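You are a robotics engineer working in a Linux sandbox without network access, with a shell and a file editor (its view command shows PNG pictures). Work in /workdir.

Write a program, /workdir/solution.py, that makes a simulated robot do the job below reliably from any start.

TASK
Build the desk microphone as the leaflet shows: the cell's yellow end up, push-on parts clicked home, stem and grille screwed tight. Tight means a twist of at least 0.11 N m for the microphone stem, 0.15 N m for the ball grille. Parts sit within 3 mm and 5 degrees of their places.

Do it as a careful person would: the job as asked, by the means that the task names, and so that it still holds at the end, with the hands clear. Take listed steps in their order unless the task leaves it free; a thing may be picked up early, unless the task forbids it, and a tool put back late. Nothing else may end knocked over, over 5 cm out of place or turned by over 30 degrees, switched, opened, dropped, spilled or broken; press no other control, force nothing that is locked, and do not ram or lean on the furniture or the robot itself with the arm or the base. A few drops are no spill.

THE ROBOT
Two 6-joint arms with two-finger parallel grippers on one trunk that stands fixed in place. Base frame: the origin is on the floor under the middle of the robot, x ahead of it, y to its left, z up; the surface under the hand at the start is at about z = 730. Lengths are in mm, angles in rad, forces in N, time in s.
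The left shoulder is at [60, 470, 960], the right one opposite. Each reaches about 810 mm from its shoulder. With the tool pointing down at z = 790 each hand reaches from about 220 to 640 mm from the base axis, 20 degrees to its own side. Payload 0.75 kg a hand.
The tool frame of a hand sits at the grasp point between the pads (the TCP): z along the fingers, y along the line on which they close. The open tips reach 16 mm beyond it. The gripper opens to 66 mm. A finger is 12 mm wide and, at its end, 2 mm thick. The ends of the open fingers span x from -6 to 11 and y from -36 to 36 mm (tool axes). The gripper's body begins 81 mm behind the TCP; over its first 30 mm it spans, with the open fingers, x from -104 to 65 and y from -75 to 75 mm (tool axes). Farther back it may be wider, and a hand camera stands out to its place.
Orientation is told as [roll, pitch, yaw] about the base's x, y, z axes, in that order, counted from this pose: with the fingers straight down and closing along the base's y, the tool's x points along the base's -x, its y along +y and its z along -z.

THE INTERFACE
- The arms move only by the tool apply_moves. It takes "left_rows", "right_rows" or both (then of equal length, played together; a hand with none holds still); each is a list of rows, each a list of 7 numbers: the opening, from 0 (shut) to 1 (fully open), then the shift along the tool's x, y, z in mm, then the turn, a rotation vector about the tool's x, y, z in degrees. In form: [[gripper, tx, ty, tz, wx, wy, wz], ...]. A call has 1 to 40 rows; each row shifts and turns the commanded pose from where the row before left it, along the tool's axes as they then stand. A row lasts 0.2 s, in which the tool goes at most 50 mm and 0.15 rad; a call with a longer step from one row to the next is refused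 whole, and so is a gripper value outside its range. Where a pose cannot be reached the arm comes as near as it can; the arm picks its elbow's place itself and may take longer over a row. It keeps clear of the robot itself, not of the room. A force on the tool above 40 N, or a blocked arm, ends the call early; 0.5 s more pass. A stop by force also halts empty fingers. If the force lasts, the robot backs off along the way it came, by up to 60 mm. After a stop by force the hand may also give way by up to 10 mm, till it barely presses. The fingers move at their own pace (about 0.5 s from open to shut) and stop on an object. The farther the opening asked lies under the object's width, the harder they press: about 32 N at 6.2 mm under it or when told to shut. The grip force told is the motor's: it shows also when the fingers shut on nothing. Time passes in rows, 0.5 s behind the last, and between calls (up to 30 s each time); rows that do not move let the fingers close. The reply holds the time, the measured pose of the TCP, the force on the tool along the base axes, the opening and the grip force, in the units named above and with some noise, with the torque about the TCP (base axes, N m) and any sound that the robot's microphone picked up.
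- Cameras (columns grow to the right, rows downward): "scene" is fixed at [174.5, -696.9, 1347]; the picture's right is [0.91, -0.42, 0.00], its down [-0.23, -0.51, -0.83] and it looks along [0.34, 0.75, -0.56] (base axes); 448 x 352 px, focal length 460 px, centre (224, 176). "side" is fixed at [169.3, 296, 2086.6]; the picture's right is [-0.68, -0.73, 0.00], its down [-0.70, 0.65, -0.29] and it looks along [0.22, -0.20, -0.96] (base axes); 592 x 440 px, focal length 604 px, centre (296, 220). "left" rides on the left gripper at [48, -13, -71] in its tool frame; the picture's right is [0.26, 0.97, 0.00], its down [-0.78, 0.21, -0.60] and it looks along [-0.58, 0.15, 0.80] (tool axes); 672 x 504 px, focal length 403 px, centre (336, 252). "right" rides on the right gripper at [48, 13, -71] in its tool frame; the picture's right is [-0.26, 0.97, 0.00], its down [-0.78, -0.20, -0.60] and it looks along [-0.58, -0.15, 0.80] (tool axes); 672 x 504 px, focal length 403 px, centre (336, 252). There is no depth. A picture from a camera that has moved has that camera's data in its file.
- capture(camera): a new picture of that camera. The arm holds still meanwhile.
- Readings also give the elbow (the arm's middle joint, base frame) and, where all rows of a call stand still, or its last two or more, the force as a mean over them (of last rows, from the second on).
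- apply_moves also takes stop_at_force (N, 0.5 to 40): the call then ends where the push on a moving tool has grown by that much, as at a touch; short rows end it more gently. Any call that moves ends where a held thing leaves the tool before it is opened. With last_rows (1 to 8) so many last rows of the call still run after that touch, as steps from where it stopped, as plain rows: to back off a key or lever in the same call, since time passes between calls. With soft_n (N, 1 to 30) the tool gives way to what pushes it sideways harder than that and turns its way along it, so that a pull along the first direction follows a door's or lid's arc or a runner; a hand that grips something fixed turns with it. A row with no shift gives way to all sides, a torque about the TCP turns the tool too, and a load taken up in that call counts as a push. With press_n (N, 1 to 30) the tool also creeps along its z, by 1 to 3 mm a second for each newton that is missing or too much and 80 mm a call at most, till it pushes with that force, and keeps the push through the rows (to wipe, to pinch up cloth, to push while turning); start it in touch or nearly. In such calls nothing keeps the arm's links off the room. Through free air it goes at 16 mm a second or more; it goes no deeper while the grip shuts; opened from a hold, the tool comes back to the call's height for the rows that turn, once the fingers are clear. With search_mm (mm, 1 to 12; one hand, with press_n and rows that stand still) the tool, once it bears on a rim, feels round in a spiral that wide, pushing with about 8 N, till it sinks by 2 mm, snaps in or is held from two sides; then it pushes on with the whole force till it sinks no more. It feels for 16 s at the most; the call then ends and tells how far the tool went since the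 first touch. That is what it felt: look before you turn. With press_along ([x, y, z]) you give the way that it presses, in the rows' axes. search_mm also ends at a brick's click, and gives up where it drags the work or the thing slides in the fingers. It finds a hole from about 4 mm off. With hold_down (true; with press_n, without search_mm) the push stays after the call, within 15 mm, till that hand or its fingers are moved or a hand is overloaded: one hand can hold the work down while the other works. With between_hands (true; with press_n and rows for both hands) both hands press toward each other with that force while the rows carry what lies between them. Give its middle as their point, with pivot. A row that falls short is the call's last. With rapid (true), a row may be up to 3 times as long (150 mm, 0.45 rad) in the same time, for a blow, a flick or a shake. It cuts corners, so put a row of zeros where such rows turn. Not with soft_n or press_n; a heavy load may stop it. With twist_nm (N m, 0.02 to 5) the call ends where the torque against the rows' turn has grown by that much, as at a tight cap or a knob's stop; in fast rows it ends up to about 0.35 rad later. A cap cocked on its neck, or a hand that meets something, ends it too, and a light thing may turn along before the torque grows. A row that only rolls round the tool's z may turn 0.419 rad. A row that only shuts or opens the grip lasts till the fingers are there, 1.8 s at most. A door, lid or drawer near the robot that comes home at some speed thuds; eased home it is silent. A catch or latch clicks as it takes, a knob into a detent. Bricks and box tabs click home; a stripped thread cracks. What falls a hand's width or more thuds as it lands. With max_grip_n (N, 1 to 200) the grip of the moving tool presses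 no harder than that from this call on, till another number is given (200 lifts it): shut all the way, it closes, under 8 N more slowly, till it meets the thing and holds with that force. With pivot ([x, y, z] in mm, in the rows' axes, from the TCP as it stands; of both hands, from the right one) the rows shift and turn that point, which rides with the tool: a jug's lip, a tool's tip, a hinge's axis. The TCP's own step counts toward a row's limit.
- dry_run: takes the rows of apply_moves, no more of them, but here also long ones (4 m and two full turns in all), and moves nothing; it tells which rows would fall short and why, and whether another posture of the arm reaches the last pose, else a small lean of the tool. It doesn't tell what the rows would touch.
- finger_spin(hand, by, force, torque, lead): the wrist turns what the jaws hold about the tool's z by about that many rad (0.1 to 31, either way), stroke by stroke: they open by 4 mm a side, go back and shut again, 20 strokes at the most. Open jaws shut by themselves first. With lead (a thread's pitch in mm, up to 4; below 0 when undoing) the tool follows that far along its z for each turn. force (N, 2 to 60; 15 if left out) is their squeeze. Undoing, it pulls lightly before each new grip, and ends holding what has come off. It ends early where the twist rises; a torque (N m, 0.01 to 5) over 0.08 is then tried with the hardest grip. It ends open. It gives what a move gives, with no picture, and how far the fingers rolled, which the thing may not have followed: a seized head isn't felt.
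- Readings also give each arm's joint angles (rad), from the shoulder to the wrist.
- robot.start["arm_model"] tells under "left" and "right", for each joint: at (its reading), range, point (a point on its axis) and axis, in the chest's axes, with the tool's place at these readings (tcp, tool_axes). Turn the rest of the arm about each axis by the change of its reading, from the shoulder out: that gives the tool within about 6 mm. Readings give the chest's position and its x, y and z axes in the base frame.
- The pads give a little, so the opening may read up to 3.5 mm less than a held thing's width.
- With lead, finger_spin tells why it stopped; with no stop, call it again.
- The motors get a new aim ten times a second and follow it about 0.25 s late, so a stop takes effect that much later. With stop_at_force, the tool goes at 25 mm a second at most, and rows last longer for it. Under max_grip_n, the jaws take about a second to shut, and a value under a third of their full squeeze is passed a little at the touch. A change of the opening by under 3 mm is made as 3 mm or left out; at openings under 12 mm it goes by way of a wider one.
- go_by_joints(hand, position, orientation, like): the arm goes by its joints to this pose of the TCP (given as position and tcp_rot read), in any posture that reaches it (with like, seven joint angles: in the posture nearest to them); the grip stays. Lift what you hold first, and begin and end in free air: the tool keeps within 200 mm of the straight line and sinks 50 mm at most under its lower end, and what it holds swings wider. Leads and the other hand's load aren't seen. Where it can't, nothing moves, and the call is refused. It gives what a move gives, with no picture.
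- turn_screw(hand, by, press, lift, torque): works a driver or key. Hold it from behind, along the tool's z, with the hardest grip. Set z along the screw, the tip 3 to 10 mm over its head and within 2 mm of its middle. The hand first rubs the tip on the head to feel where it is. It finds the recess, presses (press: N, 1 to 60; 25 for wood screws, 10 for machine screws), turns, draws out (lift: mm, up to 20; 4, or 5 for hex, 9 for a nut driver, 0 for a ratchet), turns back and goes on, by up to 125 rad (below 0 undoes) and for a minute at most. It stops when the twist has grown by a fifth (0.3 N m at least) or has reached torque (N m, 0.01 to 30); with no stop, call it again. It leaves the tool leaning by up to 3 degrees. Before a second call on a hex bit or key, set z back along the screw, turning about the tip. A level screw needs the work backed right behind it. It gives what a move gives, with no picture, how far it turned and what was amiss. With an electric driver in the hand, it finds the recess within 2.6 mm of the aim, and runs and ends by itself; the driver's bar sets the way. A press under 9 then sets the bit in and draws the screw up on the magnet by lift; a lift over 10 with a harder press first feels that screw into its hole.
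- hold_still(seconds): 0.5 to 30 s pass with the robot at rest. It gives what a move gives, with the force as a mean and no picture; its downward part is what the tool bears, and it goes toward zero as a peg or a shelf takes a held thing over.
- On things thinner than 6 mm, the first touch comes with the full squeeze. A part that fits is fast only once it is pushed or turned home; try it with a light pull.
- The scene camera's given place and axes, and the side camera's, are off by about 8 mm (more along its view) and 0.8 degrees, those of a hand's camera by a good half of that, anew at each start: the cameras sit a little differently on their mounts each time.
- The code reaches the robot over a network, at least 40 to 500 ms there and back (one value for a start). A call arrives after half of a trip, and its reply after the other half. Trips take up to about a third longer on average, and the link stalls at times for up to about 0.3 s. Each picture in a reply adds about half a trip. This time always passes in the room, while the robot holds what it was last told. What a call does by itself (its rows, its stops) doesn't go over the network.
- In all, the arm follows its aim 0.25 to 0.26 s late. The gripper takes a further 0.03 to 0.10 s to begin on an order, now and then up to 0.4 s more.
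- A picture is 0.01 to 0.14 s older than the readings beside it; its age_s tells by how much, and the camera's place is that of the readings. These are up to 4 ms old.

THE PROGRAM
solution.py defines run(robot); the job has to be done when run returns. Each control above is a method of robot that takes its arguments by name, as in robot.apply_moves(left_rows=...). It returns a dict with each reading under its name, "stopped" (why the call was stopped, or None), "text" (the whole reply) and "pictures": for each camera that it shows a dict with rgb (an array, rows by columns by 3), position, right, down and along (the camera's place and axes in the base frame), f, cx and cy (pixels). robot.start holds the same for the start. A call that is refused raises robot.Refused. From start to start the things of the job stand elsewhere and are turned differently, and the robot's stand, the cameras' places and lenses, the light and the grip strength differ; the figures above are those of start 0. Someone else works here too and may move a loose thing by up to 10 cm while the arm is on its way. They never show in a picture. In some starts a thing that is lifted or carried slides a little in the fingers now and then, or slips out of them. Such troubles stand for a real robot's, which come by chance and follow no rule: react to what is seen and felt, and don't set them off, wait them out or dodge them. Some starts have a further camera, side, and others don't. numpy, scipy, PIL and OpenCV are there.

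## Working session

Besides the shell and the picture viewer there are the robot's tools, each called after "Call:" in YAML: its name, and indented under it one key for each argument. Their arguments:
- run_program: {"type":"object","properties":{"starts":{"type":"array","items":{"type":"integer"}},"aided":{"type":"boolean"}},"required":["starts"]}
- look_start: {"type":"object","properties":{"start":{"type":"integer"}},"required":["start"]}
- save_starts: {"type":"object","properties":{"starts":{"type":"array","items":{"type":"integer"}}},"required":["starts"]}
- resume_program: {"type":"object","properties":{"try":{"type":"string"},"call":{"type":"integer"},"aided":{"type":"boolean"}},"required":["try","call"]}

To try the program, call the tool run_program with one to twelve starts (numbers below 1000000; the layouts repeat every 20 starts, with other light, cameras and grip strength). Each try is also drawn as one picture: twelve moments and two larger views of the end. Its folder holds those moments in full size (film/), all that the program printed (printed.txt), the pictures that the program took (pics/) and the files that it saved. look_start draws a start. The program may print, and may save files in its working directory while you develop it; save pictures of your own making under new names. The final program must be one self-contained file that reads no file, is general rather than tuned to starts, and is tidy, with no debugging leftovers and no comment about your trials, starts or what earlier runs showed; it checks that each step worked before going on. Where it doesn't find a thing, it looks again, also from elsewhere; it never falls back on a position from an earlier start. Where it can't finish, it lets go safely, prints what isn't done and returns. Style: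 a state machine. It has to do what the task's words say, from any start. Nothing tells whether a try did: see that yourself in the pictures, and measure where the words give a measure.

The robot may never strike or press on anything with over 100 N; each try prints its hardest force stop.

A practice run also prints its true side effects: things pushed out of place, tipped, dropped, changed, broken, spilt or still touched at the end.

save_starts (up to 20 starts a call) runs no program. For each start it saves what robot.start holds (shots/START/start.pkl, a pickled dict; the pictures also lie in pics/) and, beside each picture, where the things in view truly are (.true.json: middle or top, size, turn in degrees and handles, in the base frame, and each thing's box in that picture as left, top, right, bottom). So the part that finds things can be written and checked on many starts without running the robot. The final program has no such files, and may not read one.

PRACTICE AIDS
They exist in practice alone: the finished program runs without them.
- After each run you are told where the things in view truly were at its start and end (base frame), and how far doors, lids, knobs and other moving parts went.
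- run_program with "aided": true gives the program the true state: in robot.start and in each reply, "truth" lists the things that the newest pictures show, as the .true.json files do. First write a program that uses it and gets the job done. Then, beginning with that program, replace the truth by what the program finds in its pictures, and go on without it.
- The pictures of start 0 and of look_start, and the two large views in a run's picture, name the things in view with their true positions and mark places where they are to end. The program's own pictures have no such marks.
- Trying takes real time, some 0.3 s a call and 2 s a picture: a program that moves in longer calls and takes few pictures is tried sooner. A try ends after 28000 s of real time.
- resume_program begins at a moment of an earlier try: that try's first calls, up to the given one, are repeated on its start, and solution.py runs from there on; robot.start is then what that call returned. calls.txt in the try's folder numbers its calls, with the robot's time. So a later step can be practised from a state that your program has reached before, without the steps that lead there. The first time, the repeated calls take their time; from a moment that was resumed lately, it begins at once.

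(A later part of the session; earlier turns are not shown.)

```bash
cd /workdir; cat src/e_shapes.py src/f_things.py src/g_search.py src/h_space.py
```

```text
# ------------------------------------------------------------------ shapes

class Shape:
    """A solid of revolution about z.

    The outline runs from the bottom's middle outward, up and in again.  Each
    (radius, height, material) names the material of the strip that ends there.
    """
    GRAIN, MARGIN = 0.25, 2.0

    def __init__(self, *outline):
        self.outline = np.array([point[:2] for point in outline], float)
        self.materials = np.array([list(MATERIALS).index(point[2]) for point in outline[1:]])
        self.normals = unit(np.diff(self.outline, axis=0)[:, ::-1] * (1, -1))
        self.radius, self.height = self.outline.max(0)
        self.section = np.zeros(self.cell(self.outline.max(0) + self.MARGIN)[::-1], np.uint8)
        cv2.fillPoly(self.section, [self.cell(self.outline)], 1)
        self.section = cv2.erode(self.section, np.ones((5, 5)))

    def cell(self, rz):
        return np.round((rz + (0, self.MARGIN)) / self.GRAIN).astype(np.int32)

    def width(self, height):
        return 2 * self.GRAIN * (np.flatnonzero(self.section[self.cell(vec(0, height))[1]]).max() + 2)

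    def hides(self, points, eye):
        """Whether the solid lies between each point and the eye (all in the shape's axes)."""
        rays, middle = unit(eye - points), UP * self.height / 2
        along = np.sum((middle - points) * rays, -1)
        half = norm(vec(self.radius, self.height / 2)) ** 2 - norm(middle - points) ** 2 + along ** 2
        near = np.flatnonzero(half > 0)
        ends = np.maximum(along[near, None] + np.sqrt(half[near, None]) * (-1, 1), 0)
        steps = ends[:, :1] + np.diff(ends) * np.linspace(0, 1, 40) ** 2
        probes = points[near, None] + rays[near, None] * steps[..., None]
        cells = self.cell(np.stack([norm(probes[..., :2]), probes[..., 2]], -1))
        cells = np.clip(cells, 0, np.array(self.section.shape[::-1]) - 1)
        hidden = np.zeros(len(points), bool)
        hidden[near] = self.section[cells[..., 1], cells[..., 0]].any(1)
        return hidden

    @functools.cache
    def skin(self, count):
        """Points spread evenly over the surface, with their normals and materials."""
        lengths = norm(np.diff(self.outline, axis=0))
        areas = np.pi * lengths * (self.outline[1:, 0] + self.outline[:-1, 0])
        where = np.interp((np.arange(count) + 0.5) / count, np.r_[0, np.cumsum(areas) / areas.sum()],
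                          np.arange(len(self.outline)))
        strip, angle = where.astype(int), np.arange(count) * 2.39996
        rz = self.outline[strip] + np.diff(self.outline, axis=0)[strip] * (where - strip)[:, None]
        return revolve(rz, angle), revolve(self.normals[strip], angle), self.materials[strip]

    def edges(self, eye, spacing):
        """Points on, and directions of, the creases and outlines that face an eye."""
        def facing(strip, rz, angle):
            return np.sum(revolve(self.normals[strip], angle) * (eye - revolve(rz, angle)), -1) > 0

        points, directions = [], []
        for i, (a, b) in enumerate(zip(self.outline, self.outline[1:])):
            j = (i + 1) % len(self.normals)
            angle = np.arange(0, 2 * np.pi, spacing / max(b[0], 0.1)) if b[0] else np.zeros(0)
            sharp = self.normals[i] @ self.normals[j] < 0.75 or self.materials[i] != self.materials[j]
            angle = angle[facing(i, b, angle) * 1 + facing(j, b, angle) == 1 if not sharp
                          else facing(i, b, angle) | facing(j, b, angle)]
            points.append(revolve(b, angle))
            directions.append(revolve(vec(1, 0), angle + np.pi / 2))
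            out, up = self.normals[i]
            cosine = (a[0] - up * (eye[2] - a[1]) / out) / max(norm(eye[:2]), 1e-6) if out > 0 else 2
            if abs(cosine) < 1:
                count = int(norm(b - a) / spacing + 0.7)
                rz = a + (b - a) * (np.arange(count)[:, None] + 0.5) / max(count, 1)
                for angle in bearing(eye) + np.arccos(cosine) * vec(1, -1):
                    points.append(revolve(rz, np.full(count, angle)))
                    directions.append(revolve(unit(b - a), np.full(count, angle)))
        return np.vstack(points), np.vstack(directions)


def revolve(rz, angle):
    r, z = rz[..., 0], rz[..., 1]
    return np.stack([r * np.cos(angle), r * np.sin(angle), z + 0 * angle], -1)


def ball(radius, middle, degrees, material):
    return [(radius * np.cos(a), middle + radius * np.sin(a), material) for a in np.radians(degrees)]


SHAPES = {
    "cap": Shape((0, 0), (4.2, 0, "dark"), (11, 0, "green"), (11, 13.1, "green"), (9.4, 16, "green"),
                 (0, 16, "green")),
    "knob": Shape((0, 0), (3.1, 0, "dark"), (10.9, 0, "grey"), (10.3, 13.5, "knurl"), (9.3, 16.5, "knurl"),
                  (8.5, 17, "knurl"), (0, 17, "mirror")),
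    "stem": Shape((0, 0), (10.5, 0, "steel"), (10.5, 60, "steel"), (7.5, 60, "steel"), (7.5, 70.5, "steel"),
                  (6.2, 72, "steel"), (0, 72, "steel")),
    "barrel": Shape((0, 0), (7.7, 0, "dark"), (13.7, 0, "blue"), (15, 10, "blue"), (16, 60, "blue"),
                    (12.4, 60, "blue"), (12.4, 79, "steel"), (11, 80, "steel"), (9.4, 80, "steel"),
                    (9.4, 86.1, "steel"), (8.7, 87, "steel"), (7.4, 87, "steel"), (0, 87, "dark")),
    "cell": Shape((0, 0), (7, 0, "mirror"), (7, 36, "grey"), (7, 48.5, "yellow"), (0, 48.5, "yellow")),
    "ring": Shape((13, 0), (17.4, 0, "orange"), (17.4, 10, "orange"), (13, 10, "orange"), (13, 0, "orange")),
    "capsule": Shape((0, 0), (11.95, 0, "brass"), (11.95, 23.9, "brass"), (10.5, 27, "brass"),
                     (9.7, 27, "brass"), (8.9, 28.9, "dark"), (0, 28.9, "slate")),
    "grille": Shape((0, 0), (16.5, 0, "steel"), (16.5, 13.3, "mirror"), *ball(24, 30.8, range(-38, 0, 9), "mesh"),
                    (24.9, 29.8, "steel"), (24.9, 33, "steel"), (23.9, 33, "steel"),
                    *ball(24, 30.8, range(18, 91, 9), "mesh")),
    "base": Shape((0, 0), (70, 0, "dark"), (70, 13, "dark"), (67, 19, "slate"), (59.5, 24, "slate"),
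                  (0, 24, "slate")),
    "stud": Shape((0, 0), (4.8, 0, "steel"), (4.8, 10, "steel"), (3.9, 11, "steel"), (3.9, 12, "white"),
                  (0, 12, "white")),
    "talk post": Shape((0, 0), (4, 0, "steel"), (4, 7, "steel"), (3, 8, "white"), (0, 8, "white")),
    "gain post": Shape((0, 1), (3, 1, "steel"), (3, 10, "steel"), (2, 11, "white"), (0, 11, "white")),
}


# ------------------------------------------------------------------ things

POSTS = {"stud": vec(22, 0, 24), "talk post": vec(-24, -28, 24), "gain post": vec(-24, 28, 24)}


class Thing:
    """A part at a pose: the middle of its bottom, and its axes with z toward its top."""

    def __init__(self, name, pose):
        self.name, self.shape, self.pose = name, SHAPES[name], pose

    def point(self, height):
        return self.pose.p + self.pose.R[:, 2] * height

    @property
    def middle(self):
        return self.point(self.shape.height / 2)

    @property
    def pieces(self):
        p, R = self.pose
        posts = POSTS.items() if self.name == "base" else ()
        return [self] + [Thing(name, Pose(p + R @ place, R)) for name, place in posts]

    def move(self, pivot, motion):
        """Shifts by motion[:3] and turns by motion[3:] about the pivot."""
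        R = turn(motion[3:])
        self.pose = Pose(pivot + motion[:3] + R @ (self.pose.p - pivot), R @ self.pose.R)


def pieces_of(things):
    return [piece for thing in things for piece in thing.pieces]


def in_sight(points, view, things):
    """Which points the view shows, with these things and the fingers in the way."""
    seen = view.shows(view.project(points))
    for piece in pieces_of(things):
        p, R = piece.pose
        seen[seen] = ~piece.shape.hides((points[seen] - p) @ R, (view.eye.p - p) @ R)
    return seen


def edges_in_sight(things, view, others):
    """Points on the things' visible edges, and the edges' normals in the picture (doubled angle)."""
    points, directions = [], []
    for piece in pieces_of(things):
        p, R = piece.pose
        spacing = norm(view.eye.p - piece.middle) / view.focal * np.clip(piece.shape.radius / 3, 2, 8)
        local = piece.shape.edges((view.eye.p - p) @ R, spacing)
        points.append(p + local[0] @ R.T)
        directions.append(local[1] @ R.T)
    points, directions = np.vstack(points), np.vstack(directions)
    seen = in_sight(points, view, [*things, *others])
    du, dv = unit(view.project(points[seen] + directions[seen]) - view.project(points[seen])).T
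    return points[seen], np.c_[dv * dv - du * du, -2 * du * dv]


def skin_of(things, count):
    """About `count` points on each piece: places, normals, materials, and weights that favour small patches."""
    skins = []
    for piece in pieces_of(things):
        points, normals, materials = piece.shape.skin(count if piece in things else count // 5)
        p, R = piece.pose
        skins.append((p + points @ R.T, normals @ R.T, materials, np.bincount(materials)[materials] ** -0.5))
    return [np.concatenate(column) for column in zip(*skins)]


def skin_in_sight(things, view, others):
    points, normals, materials, weights = skin_of(things, 200)
    weights = weights * np.sum(normals * unit(view.eye.p - points), -1)
    seen = (weights > 0) & ((materials != MIRROR) | (normals[:, 2] > 0.5))
    seen[seen] = in_sight(points[seen], view, [*things, *others])
    return points[seen], materials[seen], weights[seen]


Match = namedtuple("Match", "edges colour count")       # shares of edges and colours met, edge points seen


def align(things, views, freedom, others=(), blurs=(4, 2, 1)):
    """Moves the things as one till their edges and colours meet those in the pictures.

    freedom: rows of likely motions, each a shift and a turn about the first thing's middle.
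    """
    def local(points):
        return (points - pivot - (best @ freedom)[:3]) @ turn((best @ freedom)[3:])

    random, pivot, starts = np.random.default_rng(0), things[0].middle, [thing.pose for thing in things]
    best, spread = np.zeros(len(freedom)), np.eye(len(freedom))
    tint = 2 if any(thing.name == "grille" for thing in things) else 1      # its mesh is full of grey edges
    for blur in blurs:
        sights = [(view, *edges_in_sight(things, view, others), *skin_in_sight(things, view, others)) for view in views]
        sights = [(view, local(rim), normals, local(skin), materials, weights)
                  for view, rim, normals, skin, materials, weights in sights if len(rim) and len(skin)]
        count, weight = sum(len(sight[1]) for sight in sights), sum(sight[5].sum() for sight in sights)
        if count < 15:
            return Match(0.0, 0.0, count)
        for _ in range(5):
            trials = np.vstack([best, random.multivariate_normal(best, spread, 50 * len(best))])
            motions = trials @ freedom
            turns = Rotation.from_rotvec(motions[:, 3:]).as_matrix().transpose(0, 2, 1)
            shifts, edges, colour = (pivot + motions[:, :3])[:, None], 0, 0
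            for view, rim, normals, skin, materials, weights in sights:
                field = sample(view.edge_field(blur, tint), view.project(rim @ turns + shifts))
                edges = edges + np.einsum("tnc,nc->t", field, normals) / count
                colour = colour + view.likeness(view.project(skin @ turns + shifts), materials) @ weights / weight
            merit = min(0.5 * count, 100) * (edges + 0.7 * colour) - 0.5 * norm(trials) ** 2
            order = np.argsort(-merit)[:8 * len(best)]
            best, match = trials[order[0]], Match(edges[order[0]], colour[order[0]], count)
            spread = (trials[order] - best).T @ (trials[order] - best) / len(order)
        spread = spread * 4 + np.eye(len(best)) * 0.002
        for thing, start in zip(things, starts):
            thing.pose = start
            thing.move(pivot, best @ freedom)
    return match


# ------------------------------------------------------------------ search

TRUNK_FRONT, TRUNK_LEVELS = 175.0, (780.0, 800.0, 820.0, 842.0)
LEAST_MERIT = {"base": 0.25, "cap": 0.22, "knob": 0.2, "stem": 0.12, "barrel": 0.13,
               "cell": 0.22, "ring": 0.22, "capsule": 0.17, "grille": 0.12}
GRID_STEP = 4.0
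GRID = np.stack(np.meshgrid(np.arange(160, 720, GRID_STEP), np.arange(-600, 600, GRID_STEP), indexing="ij"), -1)


def grid_cell(points):
    cells = np.round((points[..., :2] - GRID[0, 0]) / GRID_STEP).astype(int)
    return tuple(np.moveaxis(np.clip(cells, 0, np.array(GRID.shape[:2]) - 1), -1, 0))


def lifted(places, z):
    return np.concatenate([places[..., :2], np.broadcast_to(z, places.shape[:-1])[..., None]], -1)


def seen_as(materials, views, points):
    """For each view: whether it shows these points in the colour of one of the materials."""
    pixels = [view.project(points) for view in views]
    return np.array([view.shows(uv) & (np.max([view.likeness(uv, m) for m in materials], 0) > 0.5)
                     for view, uv in zip(views, pixels)])


class Board:
    """What stays put: the mat's outline, the wooden fittings on it, the leaflet and the robot's trunk."""

    def __init__(self, views, leaflet):
        self.leaflet = leaflet
        bare = cv2.morphologyEx(seen_as([MAT], views, lifted(GRID, BOARD_Z)).any(0).astype(np.uint8),
                                cv2.MORPH_OPEN, np.ones((2, 2)), anchor=(0, 0))
        _, labels, areas, _ = cv2.connectedComponentsWithStats(cv2.dilate(bare, np.ones((5, 5))))
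        mat = (bare > 0) & (labels == 1 + np.argmax(areas[1:, cv2.CC_STAT_AREA]))
        inside = cv2.fillConvexPoly(bare * 0, cv2.convexHull(cv2.findNonZero(mat.astype(np.uint8))), 1)
        self.inset = GRID_STEP * (cv2.distanceTransform(inside, cv2.DIST_L2, 5)
                                  - cv2.distanceTransform(1 - inside, cv2.DIST_L2, 5))
        places = GRID[(self.inset > 12) & ~mat & ~self.behind_leaflet(GRID, 15)]
        columns = lifted(places[:, None] + np.zeros((8, 1)), BOARD_Z + 4.0 * np.arange(8))
        solid = np.cumprod(~seen_as([MAT], views, columns).any(0), 1) > 0
        votes = [seen_as(materials, views, columns[:, 1]).sum(0) for materials in ([WOOD], PART_MATERIALS)]
        wooden = votes[0] > votes[1]
        self.fittings = columns[wooden][solid[wooden]]
        sheet = np.stack(np.meshgrid(np.arange(-225, 226, 15) - leaflet[1], np.arange(0, 301, 15)), -1).reshape(-1, 2)
        sheet = sheet_points(leaflet[0], sheet)
        self.stand = np.vstack([sheet, lifted(sheet[-31:] + 100 * EX, BOARD_Z)])
        trunk = list(itertools.product([TRUNK_FRONT], range(-600, 601, 15), TRUNK_LEVELS))
        self.points = np.vstack([self.fittings, self.stand, trunk])

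    def behind_leaflet(self, points, margin):
        offset = points[..., :2] - self.leaflet
        return (offset[..., 0] > -margin) & (np.abs(offset[..., 1]) < LEAFLET_SIZE[0] / 2 + margin)

    def level(self, points):
        return np.where(self.inset[grid_cell(points)] > -2 * GRID_STEP, BOARD_Z, TABLE_Z)


def attitudes(name):
    """The ways a part can rest: its axes, and the height of its middle over the ground."""
    shape, lying = SHAPES[name], np.radians(75 if name == "grille" else 90)
    count = 1 if name == "base" else 2 if name in ("stem", "barrel", "ring", "grille") else 3
    for tilt in (0, lying, np.pi)[:count]:
        lift = np.max((shape.outline - (0, shape.height / 2)) @ (np.sin(tilt), -np.cos(tilt)))
        for yaw in np.radians(range(0, 360, 15)) if tilt == lying else [0]:
            yield rot_z(yaw) @ rot_y(tilt), lift


def resting_freedom(thing, shift, rise):
    """The likely errors in the pose of a thing that rests on something level."""
    freedom, axis = np.diag(vec(shift, shift, rise, 0, 0, shift / 30)), thing.pose.R[:, 2]
    if abs(axis[2]) < 0.5:
        freedom[3, 3:] = np.cross(UP, axis) * (0.03 if thing.name == "grille" else 0.01)
        return freedom[[0, 1, 2, 3, 5]]
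    return freedom[[0, 1, 2, 5] if thing.name == "base" else [0, 1, 2]]


def leaning_freedom(thing, shift, play):
    """The likely errors in the pose of a thing that may lean about its foot."""
    lever = thing.middle - thing.point(2)
    return np.vstack([np.eye(3, 6) * shift, *(play * np.r_[np.cross(axis, lever), axis] for axis in (EX, EY))])


def merit(match):
    return match.edges * match.colour * match.count / (match.count + 30)


def prominence(shape, R, middles, views):
    """How well a shape's colours, and not those around it, show with its middle at each of these points."""
    points, normals, materials = shape.skin(70)
    weights, sums = np.bincount(materials)[materials] ** -0.5, np.zeros((2, 2, len(middles)))
    for view in views:
        near = np.flatnonzero((np.abs(view.project(middles) - view.centre) < view.centre + 40).all(-1))
        facing = unit(view.eye.p - middles[near]) @ R @ normals.T
        for tally, push, weight in zip(sums, (0, 6), (facing, 0.35 - np.abs(facing))):
            place, point = np.nonzero(weight > 0)
            offsets = (points + normals * push - UP * shape.height / 2) @ R.T
            uv = view.project(middles[near[place]] + offsets[point])
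            weight = weight[place, point] * weights[point] * view.shows(uv)
            tally += [np.bincount(near[place], w, len(middles))
                      for w in (weight * view.likeness(uv, materials[point]), weight)]
    inside, around = sums[:, 0] / (sums[:, 1] + vec(0.05, 0.002)[:, None] * weights.sum())
    return inside - 0.7 * around + 0.1 * (R[2, 2] > 0.9)


def candidates(name, views, grounds, most):
    """The distinct poses at these points of the ground in which the part stands out best: `most` of each attitude."""
    shape, found, chosen = SHAPES[name], [], {1: [], 0: [], -1: []}
    coarse = grounds[(grounds[:, :2] % (2 * GRID_STEP) == 0).all(1)]
    for R, lift in attitudes(name):
        best = coarse[np.argsort(-prominence(shape, R, coarse + UP * lift, views))[:12]]
        middles = grounds[(np.abs(grounds[:, None] - best) <= GRID_STEP).all(2).any(1)] + UP * lift
        found += [(score, middle, R) for score, middle in zip(prominence(shape, R, middles, views), middles)
                  if score > 0.2]
    for _, middle, R in sorted(found, key=lambda entry: -entry[0]):
        alike = chosen[round(R[2, 2])]
        if len(alike) < most and all(norm(middle - other.middle) > shape.radius or R[:, 2] @ other.pose.R[:, 2] < 0.8
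                                     for other in alike):
            alike.append(Thing(name, Pose(middle - R[:, 2] * shape.height / 2, R)))
    return sum(chosen.values(), [])


def turn_to_match(things, views, pivot):
    """Turns the base, with what is fitted on it, about a point till its colours are met best."""
    def colour(yaw):
        for thing, start in zip(things, starts):
            thing.pose = start
            thing.move(pivot, vec(0, 0, 0, 0, 0, yaw))
        skins = [(view, *skin_in_sight(things, view, [])) for view in views]
        return sum(view.likeness(view.project(points), materials) @ weights
                   for view, points, materials, weights in skins) / (sum(skin[3].sum() for skin in skins) + 1e-6)

    starts = [thing.pose for thing in things]
    colour(max(np.radians(range(0, 360, 5)), key=colour))


def likely_grounds(name, views, board, others):
    """The points of the mat, the table or the base's top over which the part's colours show."""
    grounds, shape = lifted(GRID, board.level(GRID)), SHAPES[name]
    own = seen_as(set(shape.materials), views, grounds + UP * min(shape.radius, shape.height) * 0.8).sum(0)
    shown = np.sum([view.shows(view.project(grounds)) for view in views], 0)
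    likely = cv2.dilate((3 * own > shown).astype(np.uint8), np.ones((9, 9) if name == "ring" else (3, 3))) > 0
    likely &= ~board.behind_leaflet(GRID, 8) & (board.inset > -130) & (GRID[..., 0] > GRID[board.inset > 0, 0].min())
    for base in (other for other in others if other.name == "base"):
        gap = norm(GRID - base.pose.p[:2]) - base.shape.radius
        grounds[gap < -7, 2] = base.point(base.shape.height)[2]
        likely = (gap < -7) | likely & (gap > 7)
    return grounds[likely]


def without(solids, views):
    """Copies of the views in which these clouds of points are masked."""
    views = [copy.copy(view) for view in views]
    for view, points in itertools.product(views, solids):
        ahead = (points - view.eye.p) @ view.eye.R[:, 2] > 40
        if ahead.any():
            view.cover(points[ahead])
    return views


def search(name, views, board, others, guess=None, reach=np.inf, rigour=1.0):
    """Looks for a resting part, within reach of where it is guessed to be; None if nothing matches."""
    def rate(thing, shift, blurs):
        match = align([thing], views, resting_freedom(thing, shift, 2), others, blurs)
        levels = vec(board.level(thing.middle), BOARD_Z, BOARD_Z + SHAPES["base"].height)
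        afloat = np.abs(skin_of([thing], 400)[0][:, 2].min() - levels).min()
        upright = thing.pose.R[2, 2]
        expected = guess is not None and abs(upright - guess.pose.R[2, 2]) < 0.3
        return merit(match) * (1 + 0.15 * upright + 0.2 * expected) / (1 + (max(0, afloat - 2.5) / 5) ** 2)

    unexplained = without([board.stand, *(skin_of([other], 200)[0] for other in others)], views)
    grounds = likely_grounds(name, unexplained, board, others)
    if guess:
        grounds = grounds[norm((grounds - guess.middle)[:, :2]) < reach]
    low = grounds[:, 2] <= BOARD_Z
    things = candidates(name, unexplained, grounds[low], 4) + candidates(name, views, grounds[~low], 1)
    things += [Thing(name, guess.pose)] if guess else []
    things = sorted(things, key=lambda thing: -rate(thing, 3.5, (4, 2, 1.5)))[:3]
    for thing in [thing for thing in things if abs(thing.pose.R[2, 2]) < 0.5][:1]:
        things.append(Thing(name, thing.pose))
        things[-1].move(thing.middle, vec(0, 0, 0, 0, 0, np.pi))
    rating, best = max(((rate(thing, 1.5, (2, 1)), thing) for thing in things),
                       key=lambda entry: entry[0], default=(0, None))
    return best if rating > rigour * LEAST_MERIT[name] else None


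# -------------------------------------------------------------- free space

FOREARM_RADIUS = 45.0
PARK = (250, 420, 1020, 0, 0, -15)


def left_or_mirrored(arm, x, y, z, roll, pitch, yaw):
    """The joints for a TCP pose given for the left arm, which the right one mirrors."""
    mirror = -arm.chain.sign
    return arm.chain.joints(vec(x, mirror * y, z), tool_axes(mirror * roll, pitch, mirror * yaw))


def segment_distance(points, a, b):
    share = np.sum((points - a) * (b - a), -1) / (norm(b - a) ** 2 + 1e-9)
    return norm(points - a - np.clip(share, 0, 1)[..., None] * (b - a))


def hand_corners(opening):
    """The corners of convex solids that enclose the fingers, the camera, the gripper's two parts and the wrist."""
    fingers = np.vstack([finger_corners(opening, depth) * (1, side, 1) for depth in (0, 97) for side in (1, -1)])
    boxes = (((28, 68), (-34, 34), (-95, -57)), ((-36, 32), (-76, 76), (-125, -81)),
             ((-104, -30), (-38, 38), (-145, -92)), ((-45, 45), (-45, 45), (-240, -125)))
    return [fingers, *(np.array(list(itertools.product(*box)), float) for box in boxes)]


def prism_corners(thing):
    ends = [revolve(vec(thing.shape.radius * 1.05, z), np.arange(8) * np.pi / 4) for z in (0, thing.shape.height)]
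    return thing.pose.p + np.vstack(ends) @ thing.pose.R.T


def arm_points(arm, rolls=(0,)):
    """Points on an arm's hand, at these further rolls of the wrist, and on its forearm."""
    (p, R), joints, _ = arm.chain.links(arm.q)
    hand = np.vstack([np.linspace(a, b, 4) for corners in hand_corners(arm.width)
                      for a, b in itertools.combinations(corners[ConvexHull(corners).vertices], 2)])
    forearm = np.linspace(joints[2], joints[3], 10)[:, None] + FOREARM_RADIUS * np.vstack([np.eye(3), -np.eye(3)])
    return np.vstack([*(p + hand @ (R @ rot_z(roll)).T for roll in rolls), *forearm])


def descent(point, R, height=40):
    """The poses at both ends of a way straight down onto a point."""
    return [Pose(point, R), Pose(point + UP * height, R)]


def strain(q):
    """How badly a posture lends itself to fine steering."""
    if not within_limits(q, 0.2) or q[2] < 0.7 or q[4] < 0.3:
        return np.inf
    return 6 * max(0, 1.2 - q[2]) ** 2 + 4 * max(0, 0.8 - q[4]) ** 2 + 0.15 * q[3] ** 2 + 0.03 * q[5] ** 2


class Space:
    """The room that an arm has among some points, at an opening of its fingers and with what they hold."""

    def __init__(self, chain, points, opening, held=None):
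        self.chain, self.points = chain, points
        self.corners = hand_corners(opening) + ([prism_corners(held)] if held else [])
        self.planes = [np.unique(ConvexHull(corners).equations.round(5), axis=0) for corners in self.corners]

    def clearance(self, q, skim=0.0):
        """The least gap; the fingers and what they hold may be nearer to the mat by `skim`."""
        (p, R), joints, _ = self.chain.links(q)
        local = (self.points - p) @ R
        local = local[norm(local + 70 * UP) < 240]
        gaps = [np.min(np.max(local @ planes[:, :3].T + planes[:, 3], 1), initial=99) for planes in self.planes]
        heights = [p[2] + np.min(corners @ R[2]) - BOARD_Z + allowance
                   for corners, allowance in zip(self.corners, (skim, 0, 0, 0, 0, skim))]
        return min(*gaps, *heights, segment_distance(self.points, joints[2], joints[3]).min() - FOREARM_RADIUS)

    def posture(self, poses, tip, yaws=range(0, 360, 15)):
        """The least cost of putting the tip at all these poses, turned by one yaw, and the first one's axes."""
        options = []
        for yaw in map(rot_z, np.radians(yaws)):
            postures = [self.chain.joints(p - yaw @ R @ tip, yaw @ R) for p, R in poses]
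            options.append((max(map(strain, postures)), yaw @ poses[0].R, postures))
        best = (np.inf, poses[0].R)
        for cost, axes, postures in sorted(options, key=lambda option: option[0]):
            if cost >= best[0]:
                break
            gap = min(self.clearance(q, 35) for q in postures)
            cost += 3 * max(0, 1 - gap / 25) ** 2 if gap > 3 else np.inf
            best = min(best, (cost, axes), key=lambda option: option[0])
        return best

    def raised(self, q, height):
        """The posture with the same tool axes higher up, drawn toward the shoulder if need be."""
        p, R = self.chain.tool(q)
        for pull in range(0, 200, 20):
            higher = self.chain.joints(p + UP * height + pull * unit(at_height(self.chain.shoulder - p, 0)), R)
            if within_limits(higher, 0.05) and higher[2] > min(q[2], 0.7) - 0.05 and norm(higher - q) < 1.5:
                return higher
        return q

    def route(self, start, end, park):
        """Joint stops of the shortest way, of a few raised ones, that keeps its distance."""
        def shortfall(stops):
            worst = 0.0
            for a, b in zip([start, *stops], stops):
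                for q in np.linspace(a, b, int(np.abs(b - a) @ vec(22, 22, 16, 9, 9, 5)) + 2)[1:]:
                    p = self.chain.tool(q).p
                    wanted = min(30, *(gap + norm(p - place) / 4 for gap, place in ends)) - 5
                    worst = max(worst, wanted - self.clearance(q))
                    if worst > least:
                        return worst
            return worst

        ends = [(self.clearance(q), self.chain.tool(q).p) for q in (start, end)]
        least, best = 12.0, None
        for via in ([], [park]):
            for up, down in sorted(itertools.product((0, 50, 110, 180), repeat=2), key=sum):
                stops = [self.raised(start, up)] * (up > 0) + via + [self.raised(end, down)] * (down > 0) + [end]
                lack = shortfall(stops)
                if lack <= 0:
                    return stops
                if lack < least:
                    least, best = lack, stops
        if best is None:
            raise Trouble(f"the {self.chain.side} arm has no clear way")
        return best
```

```bash
cd /workdir; cat src/i_plan.py src/j_hands.py
```

```text
# ---------------------------------------------------------------- planning

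# The parts in the leaflet's order.  Levels are those of a part's bottom over its carrier's: where
# it meets the carrier, where it rests once it is led in, and where it is home.  Grips are heights
# on the part, for taking it standing and lying; the finger ends go past them by `bite`.  `slants`
# bound the hand's lean, in degrees, while it fits the part.
Part = namedtuple("Part", "carrier place meets rests home grips bite slants fixing")
PARTS = {
    "cap": Part("base", POSTS["talk post"][:2], 32.0, 26.0, 25.0, (9, 9), 5, (-42, 42), "click"),
    "knob": Part("base", POSTS["gain post"][:2], 35.3, 26.8, 25.5, (9, 9), 5, (-42, 42), "click"),
    "stem": Part("base", POSTS["stud"][:2], 36.0, 29.0, 24.0, (51, 52), 6, (-6, 6), "screw"),
    "barrel": Part("stem", (0, 0), 72.0, 65.0, 60.0, (69, 53), 5, (-6, 6), "click"),
    "cell": Part("barrel", (0, 0), 87.0, 58.0, 44.0, (37, 38), 4, (-52, 52), "drop"),
    "ring": Part("barrel", (0, 0), 94.0, 60.0, 60.0, (7, 6), 3.5, (-37, 37), "drop"),
    "capsule": Part("barrel", (0, 0), 94.0, 81.5, 81.0, (16, 15), 5, (-42, 42), "click"),
    "grille": Part("barrel", (0, 0), 109.5, 74.2, 70.0, (31.4, 31.4), 7, (-52, -10), "screw"),
}
BASE_RADIUS, FINGER_ROOM = SHAPES["base"].radius, 16.0
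LEANS = (0, -15, -25, -35, 20)           # degrees of pitch; below 0 the camera's side is the lower one

Grasp = namedtuple("Grasp", "cost arm point R tip opening")
Place = namedtuple("Place", "cost kind point R")         # where the grip goes: "seat", "stand" or "lay"
NOWHERE = Place(np.inf, None, None, None)


def cheapest(options, default=None):
    return min((option for option in options if option.cost < np.inf), key=lambda o: o.cost, default=default)


def slant(held):
    """How far, in degrees, the hand leans when the thing in it is upright."""
    return np.degrees(np.arctan2(held.pose.R[0, 2], -held.pose.R[2, 2]))


def righting(held, direction=UP):
    """Tool axes, of yaw zero, that point the held thing's top in a direction."""
    return swing(DOWNWARD @ held.pose.R[:, 2], direction) @ DOWNWARD


class World:
    """Where things are, and what follows from that for grasps, places and ways."""

    def __init__(self, arms, board):
        self.arms, self.board = arms, board
        self.things, self.fitted, self.berth, self.builder = {}, ["base"], None, None
        self.tried = []         # the grasps that were aimed at since a thing was last picked up

    @property
    def assembly(self):
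        return [self.things[name] for name in self.fitted]

    @property
    def stud(self):
        return self.things["base"].pieces[1].pose.p

    @property
    def lean(self):
        """How far, in degrees, the barrel with all that it carries stands from upright."""
        return np.degrees(norm(self.things["barrel"].pose.R[:2, 2])) if "barrel" in self.fitted else 0.0

    def besides(self, *names):
        return [thing for name, thing in self.things.items() if name not in names]

    def partner(self, arm):
        return self.arms[1 - self.arms.index(arm)]

    def seat(self, name, level):
        """The pose of a part that is at this level over its place."""
        part = PARTS[name]
        return placed(self.things[part.carrier].pose, Pose(vec(*part.place, level), np.eye(3)))

    def mount(self, name):
        self.things[name] = Thing(name, self.seat(name, PARTS[name].home))
        self.fitted = self.fitted + [name] * (name not in self.fitted)

    def unmount(self, name):
        del self.things[name]
        self.fitted = self.fitted[:-1]

    def restack(self):
        """Puts all fitted parts exactly at their places on the base."""
        for name in self.fitted[1:]:
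            self.mount(name)

    def shift_assembly(self, shift):
        for thing in self.assembly:
            thing.pose = Pose(thing.pose.p + at_height(shift, 0), thing.pose.R)

    def foreseen(self, name):
        """The world as it will be when this part's turn has come."""
        world = copy.copy(self)
        world.things = {key: Thing(key, thing.pose) for key, thing in self.things.items()}
        world.shift_assembly(self.berth - self.stud)
        for earlier in itertools.takewhile(lambda other: other != name, PARTS):
            if earlier not in world.fitted:
                world.mount(earlier)
        return world

    def points(self, *without, axis=None):
        """Points on all obstacles, leaving out the named things and what lies about an upright axis."""
        clouds = [skin_of([thing], 400 if thing.name == "base" else 100)[0] for thing in self.besides(*without)]
        points = np.vstack([self.board.points, *clouds])
        return points if axis is None else points[norm((points - axis)[:, :2]) > 30]

    def space(self, arm, **leaving_out):
        points = np.vstack([self.points(**leaving_out), arm_points(self.partner(arm))])
        return Space(arm.chain, points, arm.width, arm.held)

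    def reach(self, points, tip, opening, arms, leans=(*LEANS, -45), without=()):
        """The best way for an empty hand to put its tip at all these points, with the same axes."""
        obstacles, options = self.points(*without, axis=points[0]), []
        for arm, lean in itertools.product(arms, leans):
            poses = [pose for point in points for pose in descent(point, tool_axes(pitch=lean), 25)]
            cost, R = Space(arm.chain, obstacles, opening).posture(poses, tip)
            radial = abs(unit(points[-1] - points[0]) @ unit(at_height(points[0] - arm.chain.shoulder, 0)))
            options.append(Grasp(cost + 0.4 * (lean / 35) ** 2 - radial, arm, points[0], R, tip, opening))
        if cheapest(options) is None:
            raise Trouble("the work is out of the hand's reach")
        return cheapest(options)

    def grasps(self, thing):
        """The ways to take a thing: for each arm and lean, the best yaw."""
        part, axis, points = PARTS[thing.name], thing.pose.R[:, 2], self.points(thing.name)
        lying = abs(axis[2]) < 0.5
        point = thing.point(part.grips[int(lying)])
        room = point[2] - prism_corners(thing)[:, 2].min()
        leans = (19, 28, 40, -40, 0) if lying else LEANS if axis[2] > 0 else (40, -40)
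        for arm, lean, spare in itertools.product(self.arms, leans, (FINGER_ROOM, 9)):
            opening = min(2 * thing.shape.radius + spare, FULL_OPENING)
            space, angle = Space(arm.chain, points, opening), np.radians(lean)
            bite = min(part.bite, (room - 1.5 - 5 * abs(np.sin(angle))) / np.cos(angle))
            tip = vec(0.5 if part.fixing == "screw" and not lying else 3, 0, FINGER_END - bite)
            for yaws in ([[np.degrees(bearing(axis * end))] for end in (1, -1)] if lying else [range(0, 360, 15)]):
                cost, R = space.posture(descent(point, tool_axes(pitch=lean)), tip, yaws)
                repeats = sum(old.arm is arm and norm(rotvec(old.R.T @ R)) < 0.3 for old in self.tried)
                cost += 0.4 * (lean / 35) ** 2 + 0.1 * (FINGER_ROOM - spare) + 3 * max(0, repeats - 1)
                yield Grasp(cost, arm, point, R, tip, opening)

    def plan(self, thing, kinds=("seat", "stand", "lay")):
        """The grasp that gets a thing furthest along, with the whole cost; None if there is none."""
        best, sequels = None, {}
        for grasp in sorted(self.grasps(thing), key=lambda grasp: grasp.cost):
            limit = best.cost if best else np.inf
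            if grasp.cost >= limit:
                break
            held = Thing(thing.name, relative(Pose(grasp.point - grasp.R @ grasp.tip, grasp.R), thing.pose))
            place = self.destination(grasp.arm, held, grasp.tip, kinds, limit - grasp.cost, sequels)
            best = cheapest([grasp._replace(cost=grasp.cost + place.cost), *filter(None, [best])])
        return best

    def destination(self, arm, held, tip, kinds, limit=np.inf, sequels=None):
        """The best place for a thing held at `tip`: its seat, or a spot to take it from anew."""
        name, part, shape = held.name, PARTS[held.name], held.shape
        grip, opening = (tip - held.pose.p) @ held.pose.R[:, 2], min(2 * shape.radius + FINGER_ROOM, FULL_OPENING)
        best, sequels = NOWHERE, {} if sequels is None else sequels
        if "seat" in kinds and part.slants[0] < slant(held) < part.slants[1]:
            point = self.seat(name, part.rests + grip).p
            space = Space(arm.chain, self.points(name, axis=point), opening)
            cost, R = space.posture(descent(point, righting(held), part.meets - part.rests + 10), tip)
            best = Place(cost, "seat", point, R)
        axis = DOWNWARD @ held.pose.R[:, 2]
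        level = vec(np.copysign(0.97, axis[0]), 0, np.clip(axis[2], -0.26, 0.26) * (axis[2] < -0.7))
        tilt = np.radians(np.clip(abs(slant(held)) - 36, 0, 16)) * (grip < 35)      # a squat part rights itself
        rests = (("stand", 3, vec(np.copysign(np.sin(tilt), axis[0]), 0, np.cos(tilt)), grip + shape.radius * tilt),
                 ("lay", 12, unit(level), shape.radius + 2))
        for kind, penalty, direction, height in rests:
            if kind not in kinds or axis @ direction < 0.3 or min(best.cost, limit) < penalty:
                continue
            space = Space(arm.chain, self.points(name), opening)
            for nuisance, spot in self.spots(arm, held):
                if penalty + nuisance >= min(best.cost, limit):
                    break
                poses = descent(spot + UP * height, righting(held, direction))
                if kind == "lay":
                    poses.append(Pose(poses[1].p, tool_axes(pitch=35, yaw=np.degrees(bearing(direction)))))
                cost, R = space.posture(poses, tip)
                cost += penalty + nuisance
                if kind == "stand" and cost < min(best.cost, limit):
                    if tuple(spot) not in sequels:
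                        sequels[tuple(spot)] = self.foreseen(name).plan(Thing(name, Pose(spot, np.eye(3))), ["seat"])
                    cost += sequels[tuple(spot)].cost if sequels[tuple(spot)] else np.inf
                best = cheapest([best, Place(cost, kind, spot + UP * height, R)], NOWHERE)
        return best

    def spots(self, arm, thing):
        """Free places on the mat, well apart, with the nuisance of using each, least first."""
        places, base = GRID[::3, ::3][self.board.inset[::3, ::3] > 35], self.things["base"].pose.p[:2]
        gap = cKDTree(self.points(thing.name)[:, :2]).query(places)[0] - thing.shape.radius
        lane = segment_distance(places, base, base + (self.berth - self.stud)[:2]) - thing.shape.radius
        own, builder = (norm(places - one.chain.shoulder[:2]) for one in (arm, self.builder))
        fitter = builder if PARTS[thing.name].slants[0] > -10 else np.minimum(own, builder)
        apart = norm(places - self.berth[:2])
        nuisance = (np.maximum(0, 80 - gap) / 40) ** 2 + np.abs(apart - 170) / 150 \
            + np.maximum(0, own - 520) / 150 + np.maximum(0, fitter - 480) / 50
        usable, chosen = (gap > 25) & (lane > BASE_RADIUS + 28) & (apart > 115), []
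        for i in sorted(np.flatnonzero(usable), key=lambda i: nuisance[i]):
            if len(chosen) < 24 and all(norm(places[i] - spot[:2]) > 45 for _, spot in chosen):
                chosen.append((nuisance[i], at_height(places[i], BOARD_Z)))
        return chosen

    def in_lane(self, points, shifts):
        """For each shift of the base, whether it would come near any of these points."""
        base, points = self.things["base"].pose.p[:2], points[:, None, :2]
        near = segment_distance(points, base, base + shifts[:, :2]) < BASE_RADIUS + 20
        return (near & (np.sum((points - base) * shifts[:, :2], -1) > 0)).any(0)

    def choose_berth(self):
        """Where the stud is to be, so that the builder's hand can stand upright over it and the other can help."""
        long_parts = [thing for thing in self.besides() if thing.name in ("stem", "barrel")]
        self.builder = min(self.arms, key=lambda arm: sum(norm(t.middle - arm.chain.shoulder) for t in long_parts))
        centres = GRID[::2, ::2][(self.board.inset[::2, ::2] >= BASE_RADIUS) & (GRID[::2, ::2, 0] > TRUNK_FRONT + 85)]
        shifts = np.vstack([np.zeros(2), centres - self.things["base"].pose.p[:2]])
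        studs = self.stud[:2] + shifts
        near, far = (norm(studs - arm.chain.shoulder[:2]) for arm in (self.builder, self.partner(self.builder)))
        shifts, studs, near, far = (values[(near < 525) & (far < 660)] for values in (shifts, studs, near, far))
        cost = np.maximum(0, near - 495) / 25 + np.maximum(0, far - 540) / 60 + norm(shifts) / 300
        cost += np.where(self.in_lane(self.board.fittings, shifts), np.inf, 0.5 * (norm(shifts) > 0))
        for thing in self.besides(*self.fitted):
            cost += 1.5 * self.in_lane(skin_of([thing], 60)[0], shifts)
            cost += np.clip((130 - norm(studs - thing.middle[:2])) / 60, 0, 0.5)
        if not np.isfinite(cost).any():
            raise Trouble("there is no place for the base within reach of both hands")
        self.berth = at_height(studs[np.argmin(cost)], self.stud[2])

    def blocker(self):
        """A loose part that is in the base's way, or could not be taken once the base is at its berth."""
        for thing in sorted(self.besides(*self.fitted), key=lambda thing: list(PARTS).index(thing.name)):
            crowded = norm((thing.middle - self.berth)[:2]) < 160
            if (self.in_lane(skin_of([thing], 60)[0], (self.berth - self.stud)[None])[0]
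                    or crowded and self.foreseen(thing.name).plan(thing) is None):
                return thing.name
        return None


# ------------------------------------------------------------------ skills

THREAD_TURN, THREAD_PITCH, STROKE = 6 * np.pi, 1.5, 2.8
EMPTY_SIGHT = vec(-18, 38, 100)          # where an empty hand has a thing to look at it (tool axes)


class Hands:
    """What the states are made of: going, looking, taking hold and letting go."""

    def __init__(self, world):
        self.world = world

    def travel(self, arm, q):
        if np.abs(q - arm.q).max() > 0.02:
            arm.sweep(self.world.space(arm).route(arm.q, q, left_or_mirrored(arm, *PARK)))

    def park(self, arm):
        if np.abs(left_or_mirrored(arm, *PARK) - arm.q).max() > 0.1:
            self.travel(arm, left_or_mirrored(arm, *PARK))

    def inspect(self, arm, target, R, sight=EMPTY_SIGHT):
        """Views of a point from two sides: with the point at `sight` in the tool, and at its mirror image."""
        space, views = self.world.space(arm), []
        inward = unit(at_height(arm.chain.shoulder - target, 0))
        for side in (1, -1):
            for share, lift, pull in itertools.product((1, 0.5, 0), (0, 25, 60), (0, 30, 60)):
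                q = arm.chain.joints(target + lift * UP + pull * inward - R @ (sight * (1, side * share, 1)), R)
                if within_limits(q, 0.05) and q[2] > 0.45 and q[4] > 0.12 and space.clearance(q) > 14:
                    self.travel(arm, q)
                    views.append(arm.look())
                    break
        if not views:
            raise Trouble(f"the {arm.side} hand cannot get to where it should look")
        return views

    def find_base(self, views):
        """Looks for the base, with what is fitted on it, all over the mat."""
        def rate(base):
            world.things["base"] = base
            world.restack()
            turn_to_match(world.assembly, views, base.middle)
            align(world.assembly, views, resting_freedom(base, 3, 2), (), (3, 1.5))
            return merit(align(world.assembly, views, resting_freedom(base, 1.5, 2), (), (2, 1))), base

        world = self.world
        bases = candidates("base", views, likely_grounds("base", views, world.board, []), 2)
        bases += [Thing("base", world.things["base"].pose)] if "base" in world.things else []
        rating, base = max(map(rate, bases), key=lambda entry: entry[0], default=(0, None))
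        if rating < LEAST_MERIT["base"]:
            raise Trouble("the base was not found")
        world.things = {"base": base}
        world.restack()

    def find_assembly(self, views, carrier):
        """Corrects the pose of the base, and then that of the stem or the barrel, which may lean on it."""
        world, names = self.world, self.world.fitted
        world.restack()
        firm = [name for name in names if name in ("base", "cap", "knob", "stem")]
        match = align(world.assembly[:len(firm)], views, resting_freedom(world.things["base"], 3, 2),
                      world.besides(*firm))
        world.restack()
        if carrier != "base":
            upper = world.assembly[names.index(carrier):]
            freedom = leaning_freedom(upper[0], 0.6 if merit(match) > 0.2 else 2.5, 0.05 if carrier == "barrel" else 0.01)
            match = align(upper, views, freedom, world.besides(*(thing.name for thing in upper)), (6, 3, 1.5, 1))
        if merit(match) < 0.8 * LEAST_MERIT[carrier]:
            raise Trouble(f"the {carrier} is not where it was")

    def find_lean(self):
        """Looks at the microphone from both sides, and measures how the barrel leans on the stem."""
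        world, views = self.world, []
        world.restack()
        firm, upper = world.assembly[:4], world.assembly[4:]
        for arm in world.arms:
            self.park(world.partner(arm))
            arm.set_opening(FULL_OPENING)
            target = upper[0].point(20)
            R = tool_axes(pitch=-20, yaw=np.degrees(bearing(target - arm.chain.shoulder)))
            views += self.inspect(arm, target, R, vec(-85, 30, 125))
        for view in views:
            seen = [Thing(thing.name, thing.pose) for thing in firm]
            align(seen, [view], np.diag([2, 2, 2, 0.01, 0.01, 0.01]), upper, (4, 2, 1, 1))
            view.eye = placed(firm[0].pose, relative(seen[0].pose, view.eye))
        if merit(align(upper, views, leaning_freedom(upper[0], 0.2, 0.05), firm, (6, 3, 1.5, 1))) < LEAST_MERIT["barrel"]:
            raise Trouble("the barrel is not where it was")

    def watch_held(self, arm, views, play):
        """Corrects the pose of the held thing in the hand, which may be off by `play` or have slid."""
        def fit(freedom, blurs):
            thing = Thing(arm.held.name, arm.held.pose)
            match = align([thing], [view.from_tool() for view in views], freedom, (), blurs)
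            return match.edges + 0.7 * match.colour, match, thing

        lever = arm.held.middle - arm.tip
        firm = fit(np.diag([play, play, 0.4, 0.01, 0.012, 0.01]), (3, 2, 1))
        slid = fit(np.array([[*(views[0].tool.R[2] * 5), 0, 0, 0], [1.5, 0, 0, 0, 0, 0], [0, play, 0, 0, 0, 0],
                             [0, 0, 0, 0.01, 0, 0], 0.1 * np.r_[np.cross(EY, lever), EY]]), (6, 3, 1.5, 1))
        _, match, thing = slid if slid[0] > firm[0] + 0.08 else firm
        if match.edges < 0.22:
            raise Trouble(f"the {thing.name} does not sit in the hand as it should")
        arm.held = thing
        for view in views:
            view.cover(view.tool.p + skin_of([arm.held], 200)[0] @ view.tool.R.T)

    def hover(self, arm, point, R):
        self.travel(arm, arm.joints(point, R))
        arm.goal = Pose(point, R)

    def come_down(self, arm, point, R, height, tolerance=0.7):
        """Goes to this height over a point, and from there down onto it."""
        self.hover(arm, point + UP * height, R)
        if arm.lower(point, tolerance) > 2.5:
            raise Trouble(f"the {arm.side} hand met something on its way down")

    def shut_on(self, arm, name, least, most, squeeze=200):
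        arm.set_opening(0, squeeze)
        if not least - 7 < arm.width < most + 2:
            raise Trouble(f"the {arm.side} hand has not got hold of the {name}")

    def take(self, arm, thing, grasp):
        """Shuts the fingers on a thing as the grasp says."""
        arm.use_tip(grasp.tip)
        arm.set_opening(grasp.opening)
        self.come_down(arm, grasp.point, grasp.R, prism_corners(thing)[:, 2].max() - grasp.point[2] + 28, 1.0)
        width = thing.shape.width((grasp.point - thing.pose.p) @ thing.pose.R[:, 2])
        self.shut_on(arm, thing.name, width, 2 * thing.shape.radius)

    def let_go(self, arm, top):
        """Opens the fingers and lifts them over this level."""
        arm.relax()
        arm.held = None
        arm.set_opening(arm.width + FINGER_ROOM + 2)
        ends = arm.chain.tool(arm.q)
        arm.glide(arm.goal.p + UP * max(top + 25 - (ends.p + ends.R[:, 2] * FINGER_END)[2], 25), pace=12)

    def hold_barrel(self, arm):
        """Takes the barrel from the side, low enough for the other hand to turn over it."""
        world, tip = self.world, vec(2, 0, 2)
        point = world.things["barrel"].point(32)
        space = Space(arm.chain, world.points(axis=point), FULL_OPENING)
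        cost, R = space.posture([Pose(point, tool_axes(pitch=-82))], tip, range(0, 360, 10))
        if cost == np.inf:
            raise Trouble(f"the {arm.side} hand cannot get at the barrel")
        arm.set_opening(FULL_OPENING)
        self.find_assembly(self.inspect(arm, point, R, vec(-5, 25, 85)), "barrel")
        point = world.things["barrel"].point(32)
        arm.use_tip(tip)
        self.travel(arm, arm.joints(point - 55 * R[:, 2], R))
        for distance in (40, 28, 18, 10, 5, 2, 0):
            arm.advance(point - distance * R[:, 2])
        self.shut_on(arm, "barrel", 31, 32, squeeze=22)
        arm.relax()

    def leave_barrel(self, arm):
        arm.set_opening(FULL_OPENING)
        arm.relax()
        arm.glide(arm.goal.p - 65 * arm.goal.R[:, 2], pace=12)

    def turn_tight(self, arm, thing, turned, twist):
        """Turns a part down its thread, stroke by stroke, till the wrist reads this twist; yields each step."""
        arm.use_tip(vec(0.5, 0, arm.tip[2]))
        point, tight = at_height(thing.pose.p, arm.pose.p[2]), 0
        arm.bear(at_height(point, arm.goal.p[2]), 3)
        while tight < 3:
            ahead = THREAD_TURN - 0.5 - turned
            if ahead < -3 * np.pi:
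                raise Trouble(f"the {thing.name} does not come tight")
            room = STROKE - arm.chain.sign * arm.aim[5]
            if room < 0.05 or ahead < 0.1 and room < 0.4 and not tight:
                self.take_anew(arm, thing, point)
                continue
            angle = 0.015 if tight else min(room, max(min(ahead, 1.5), 0.04 if ahead > -1.2 else 0.2))
            arm.roll(angle)
            point[2] -= angle * THREAD_PITCH / (2 * np.pi)
            turned += angle
            tight = tight + 1 if arm.reading("wrist_torque")[2] > twist else 0
            yield angle

    def take_anew(self, arm, thing, point):
        """Lets a screwed part go, turns the wrist back, and takes the part again at this point."""
        width, (_, R) = arm.width, arm.goal
        arm.set_opening(width + FINGER_ROOM)
        arm.glide(at_height(point, arm.goal.p[2] + 7))
        arm.roll(-STROKE - arm.chain.sign * arm.aim[5], pace=0.4)
        arm.lower(point, 1.0)
        self.shut_on(arm, thing.name, width, width + 2)
```

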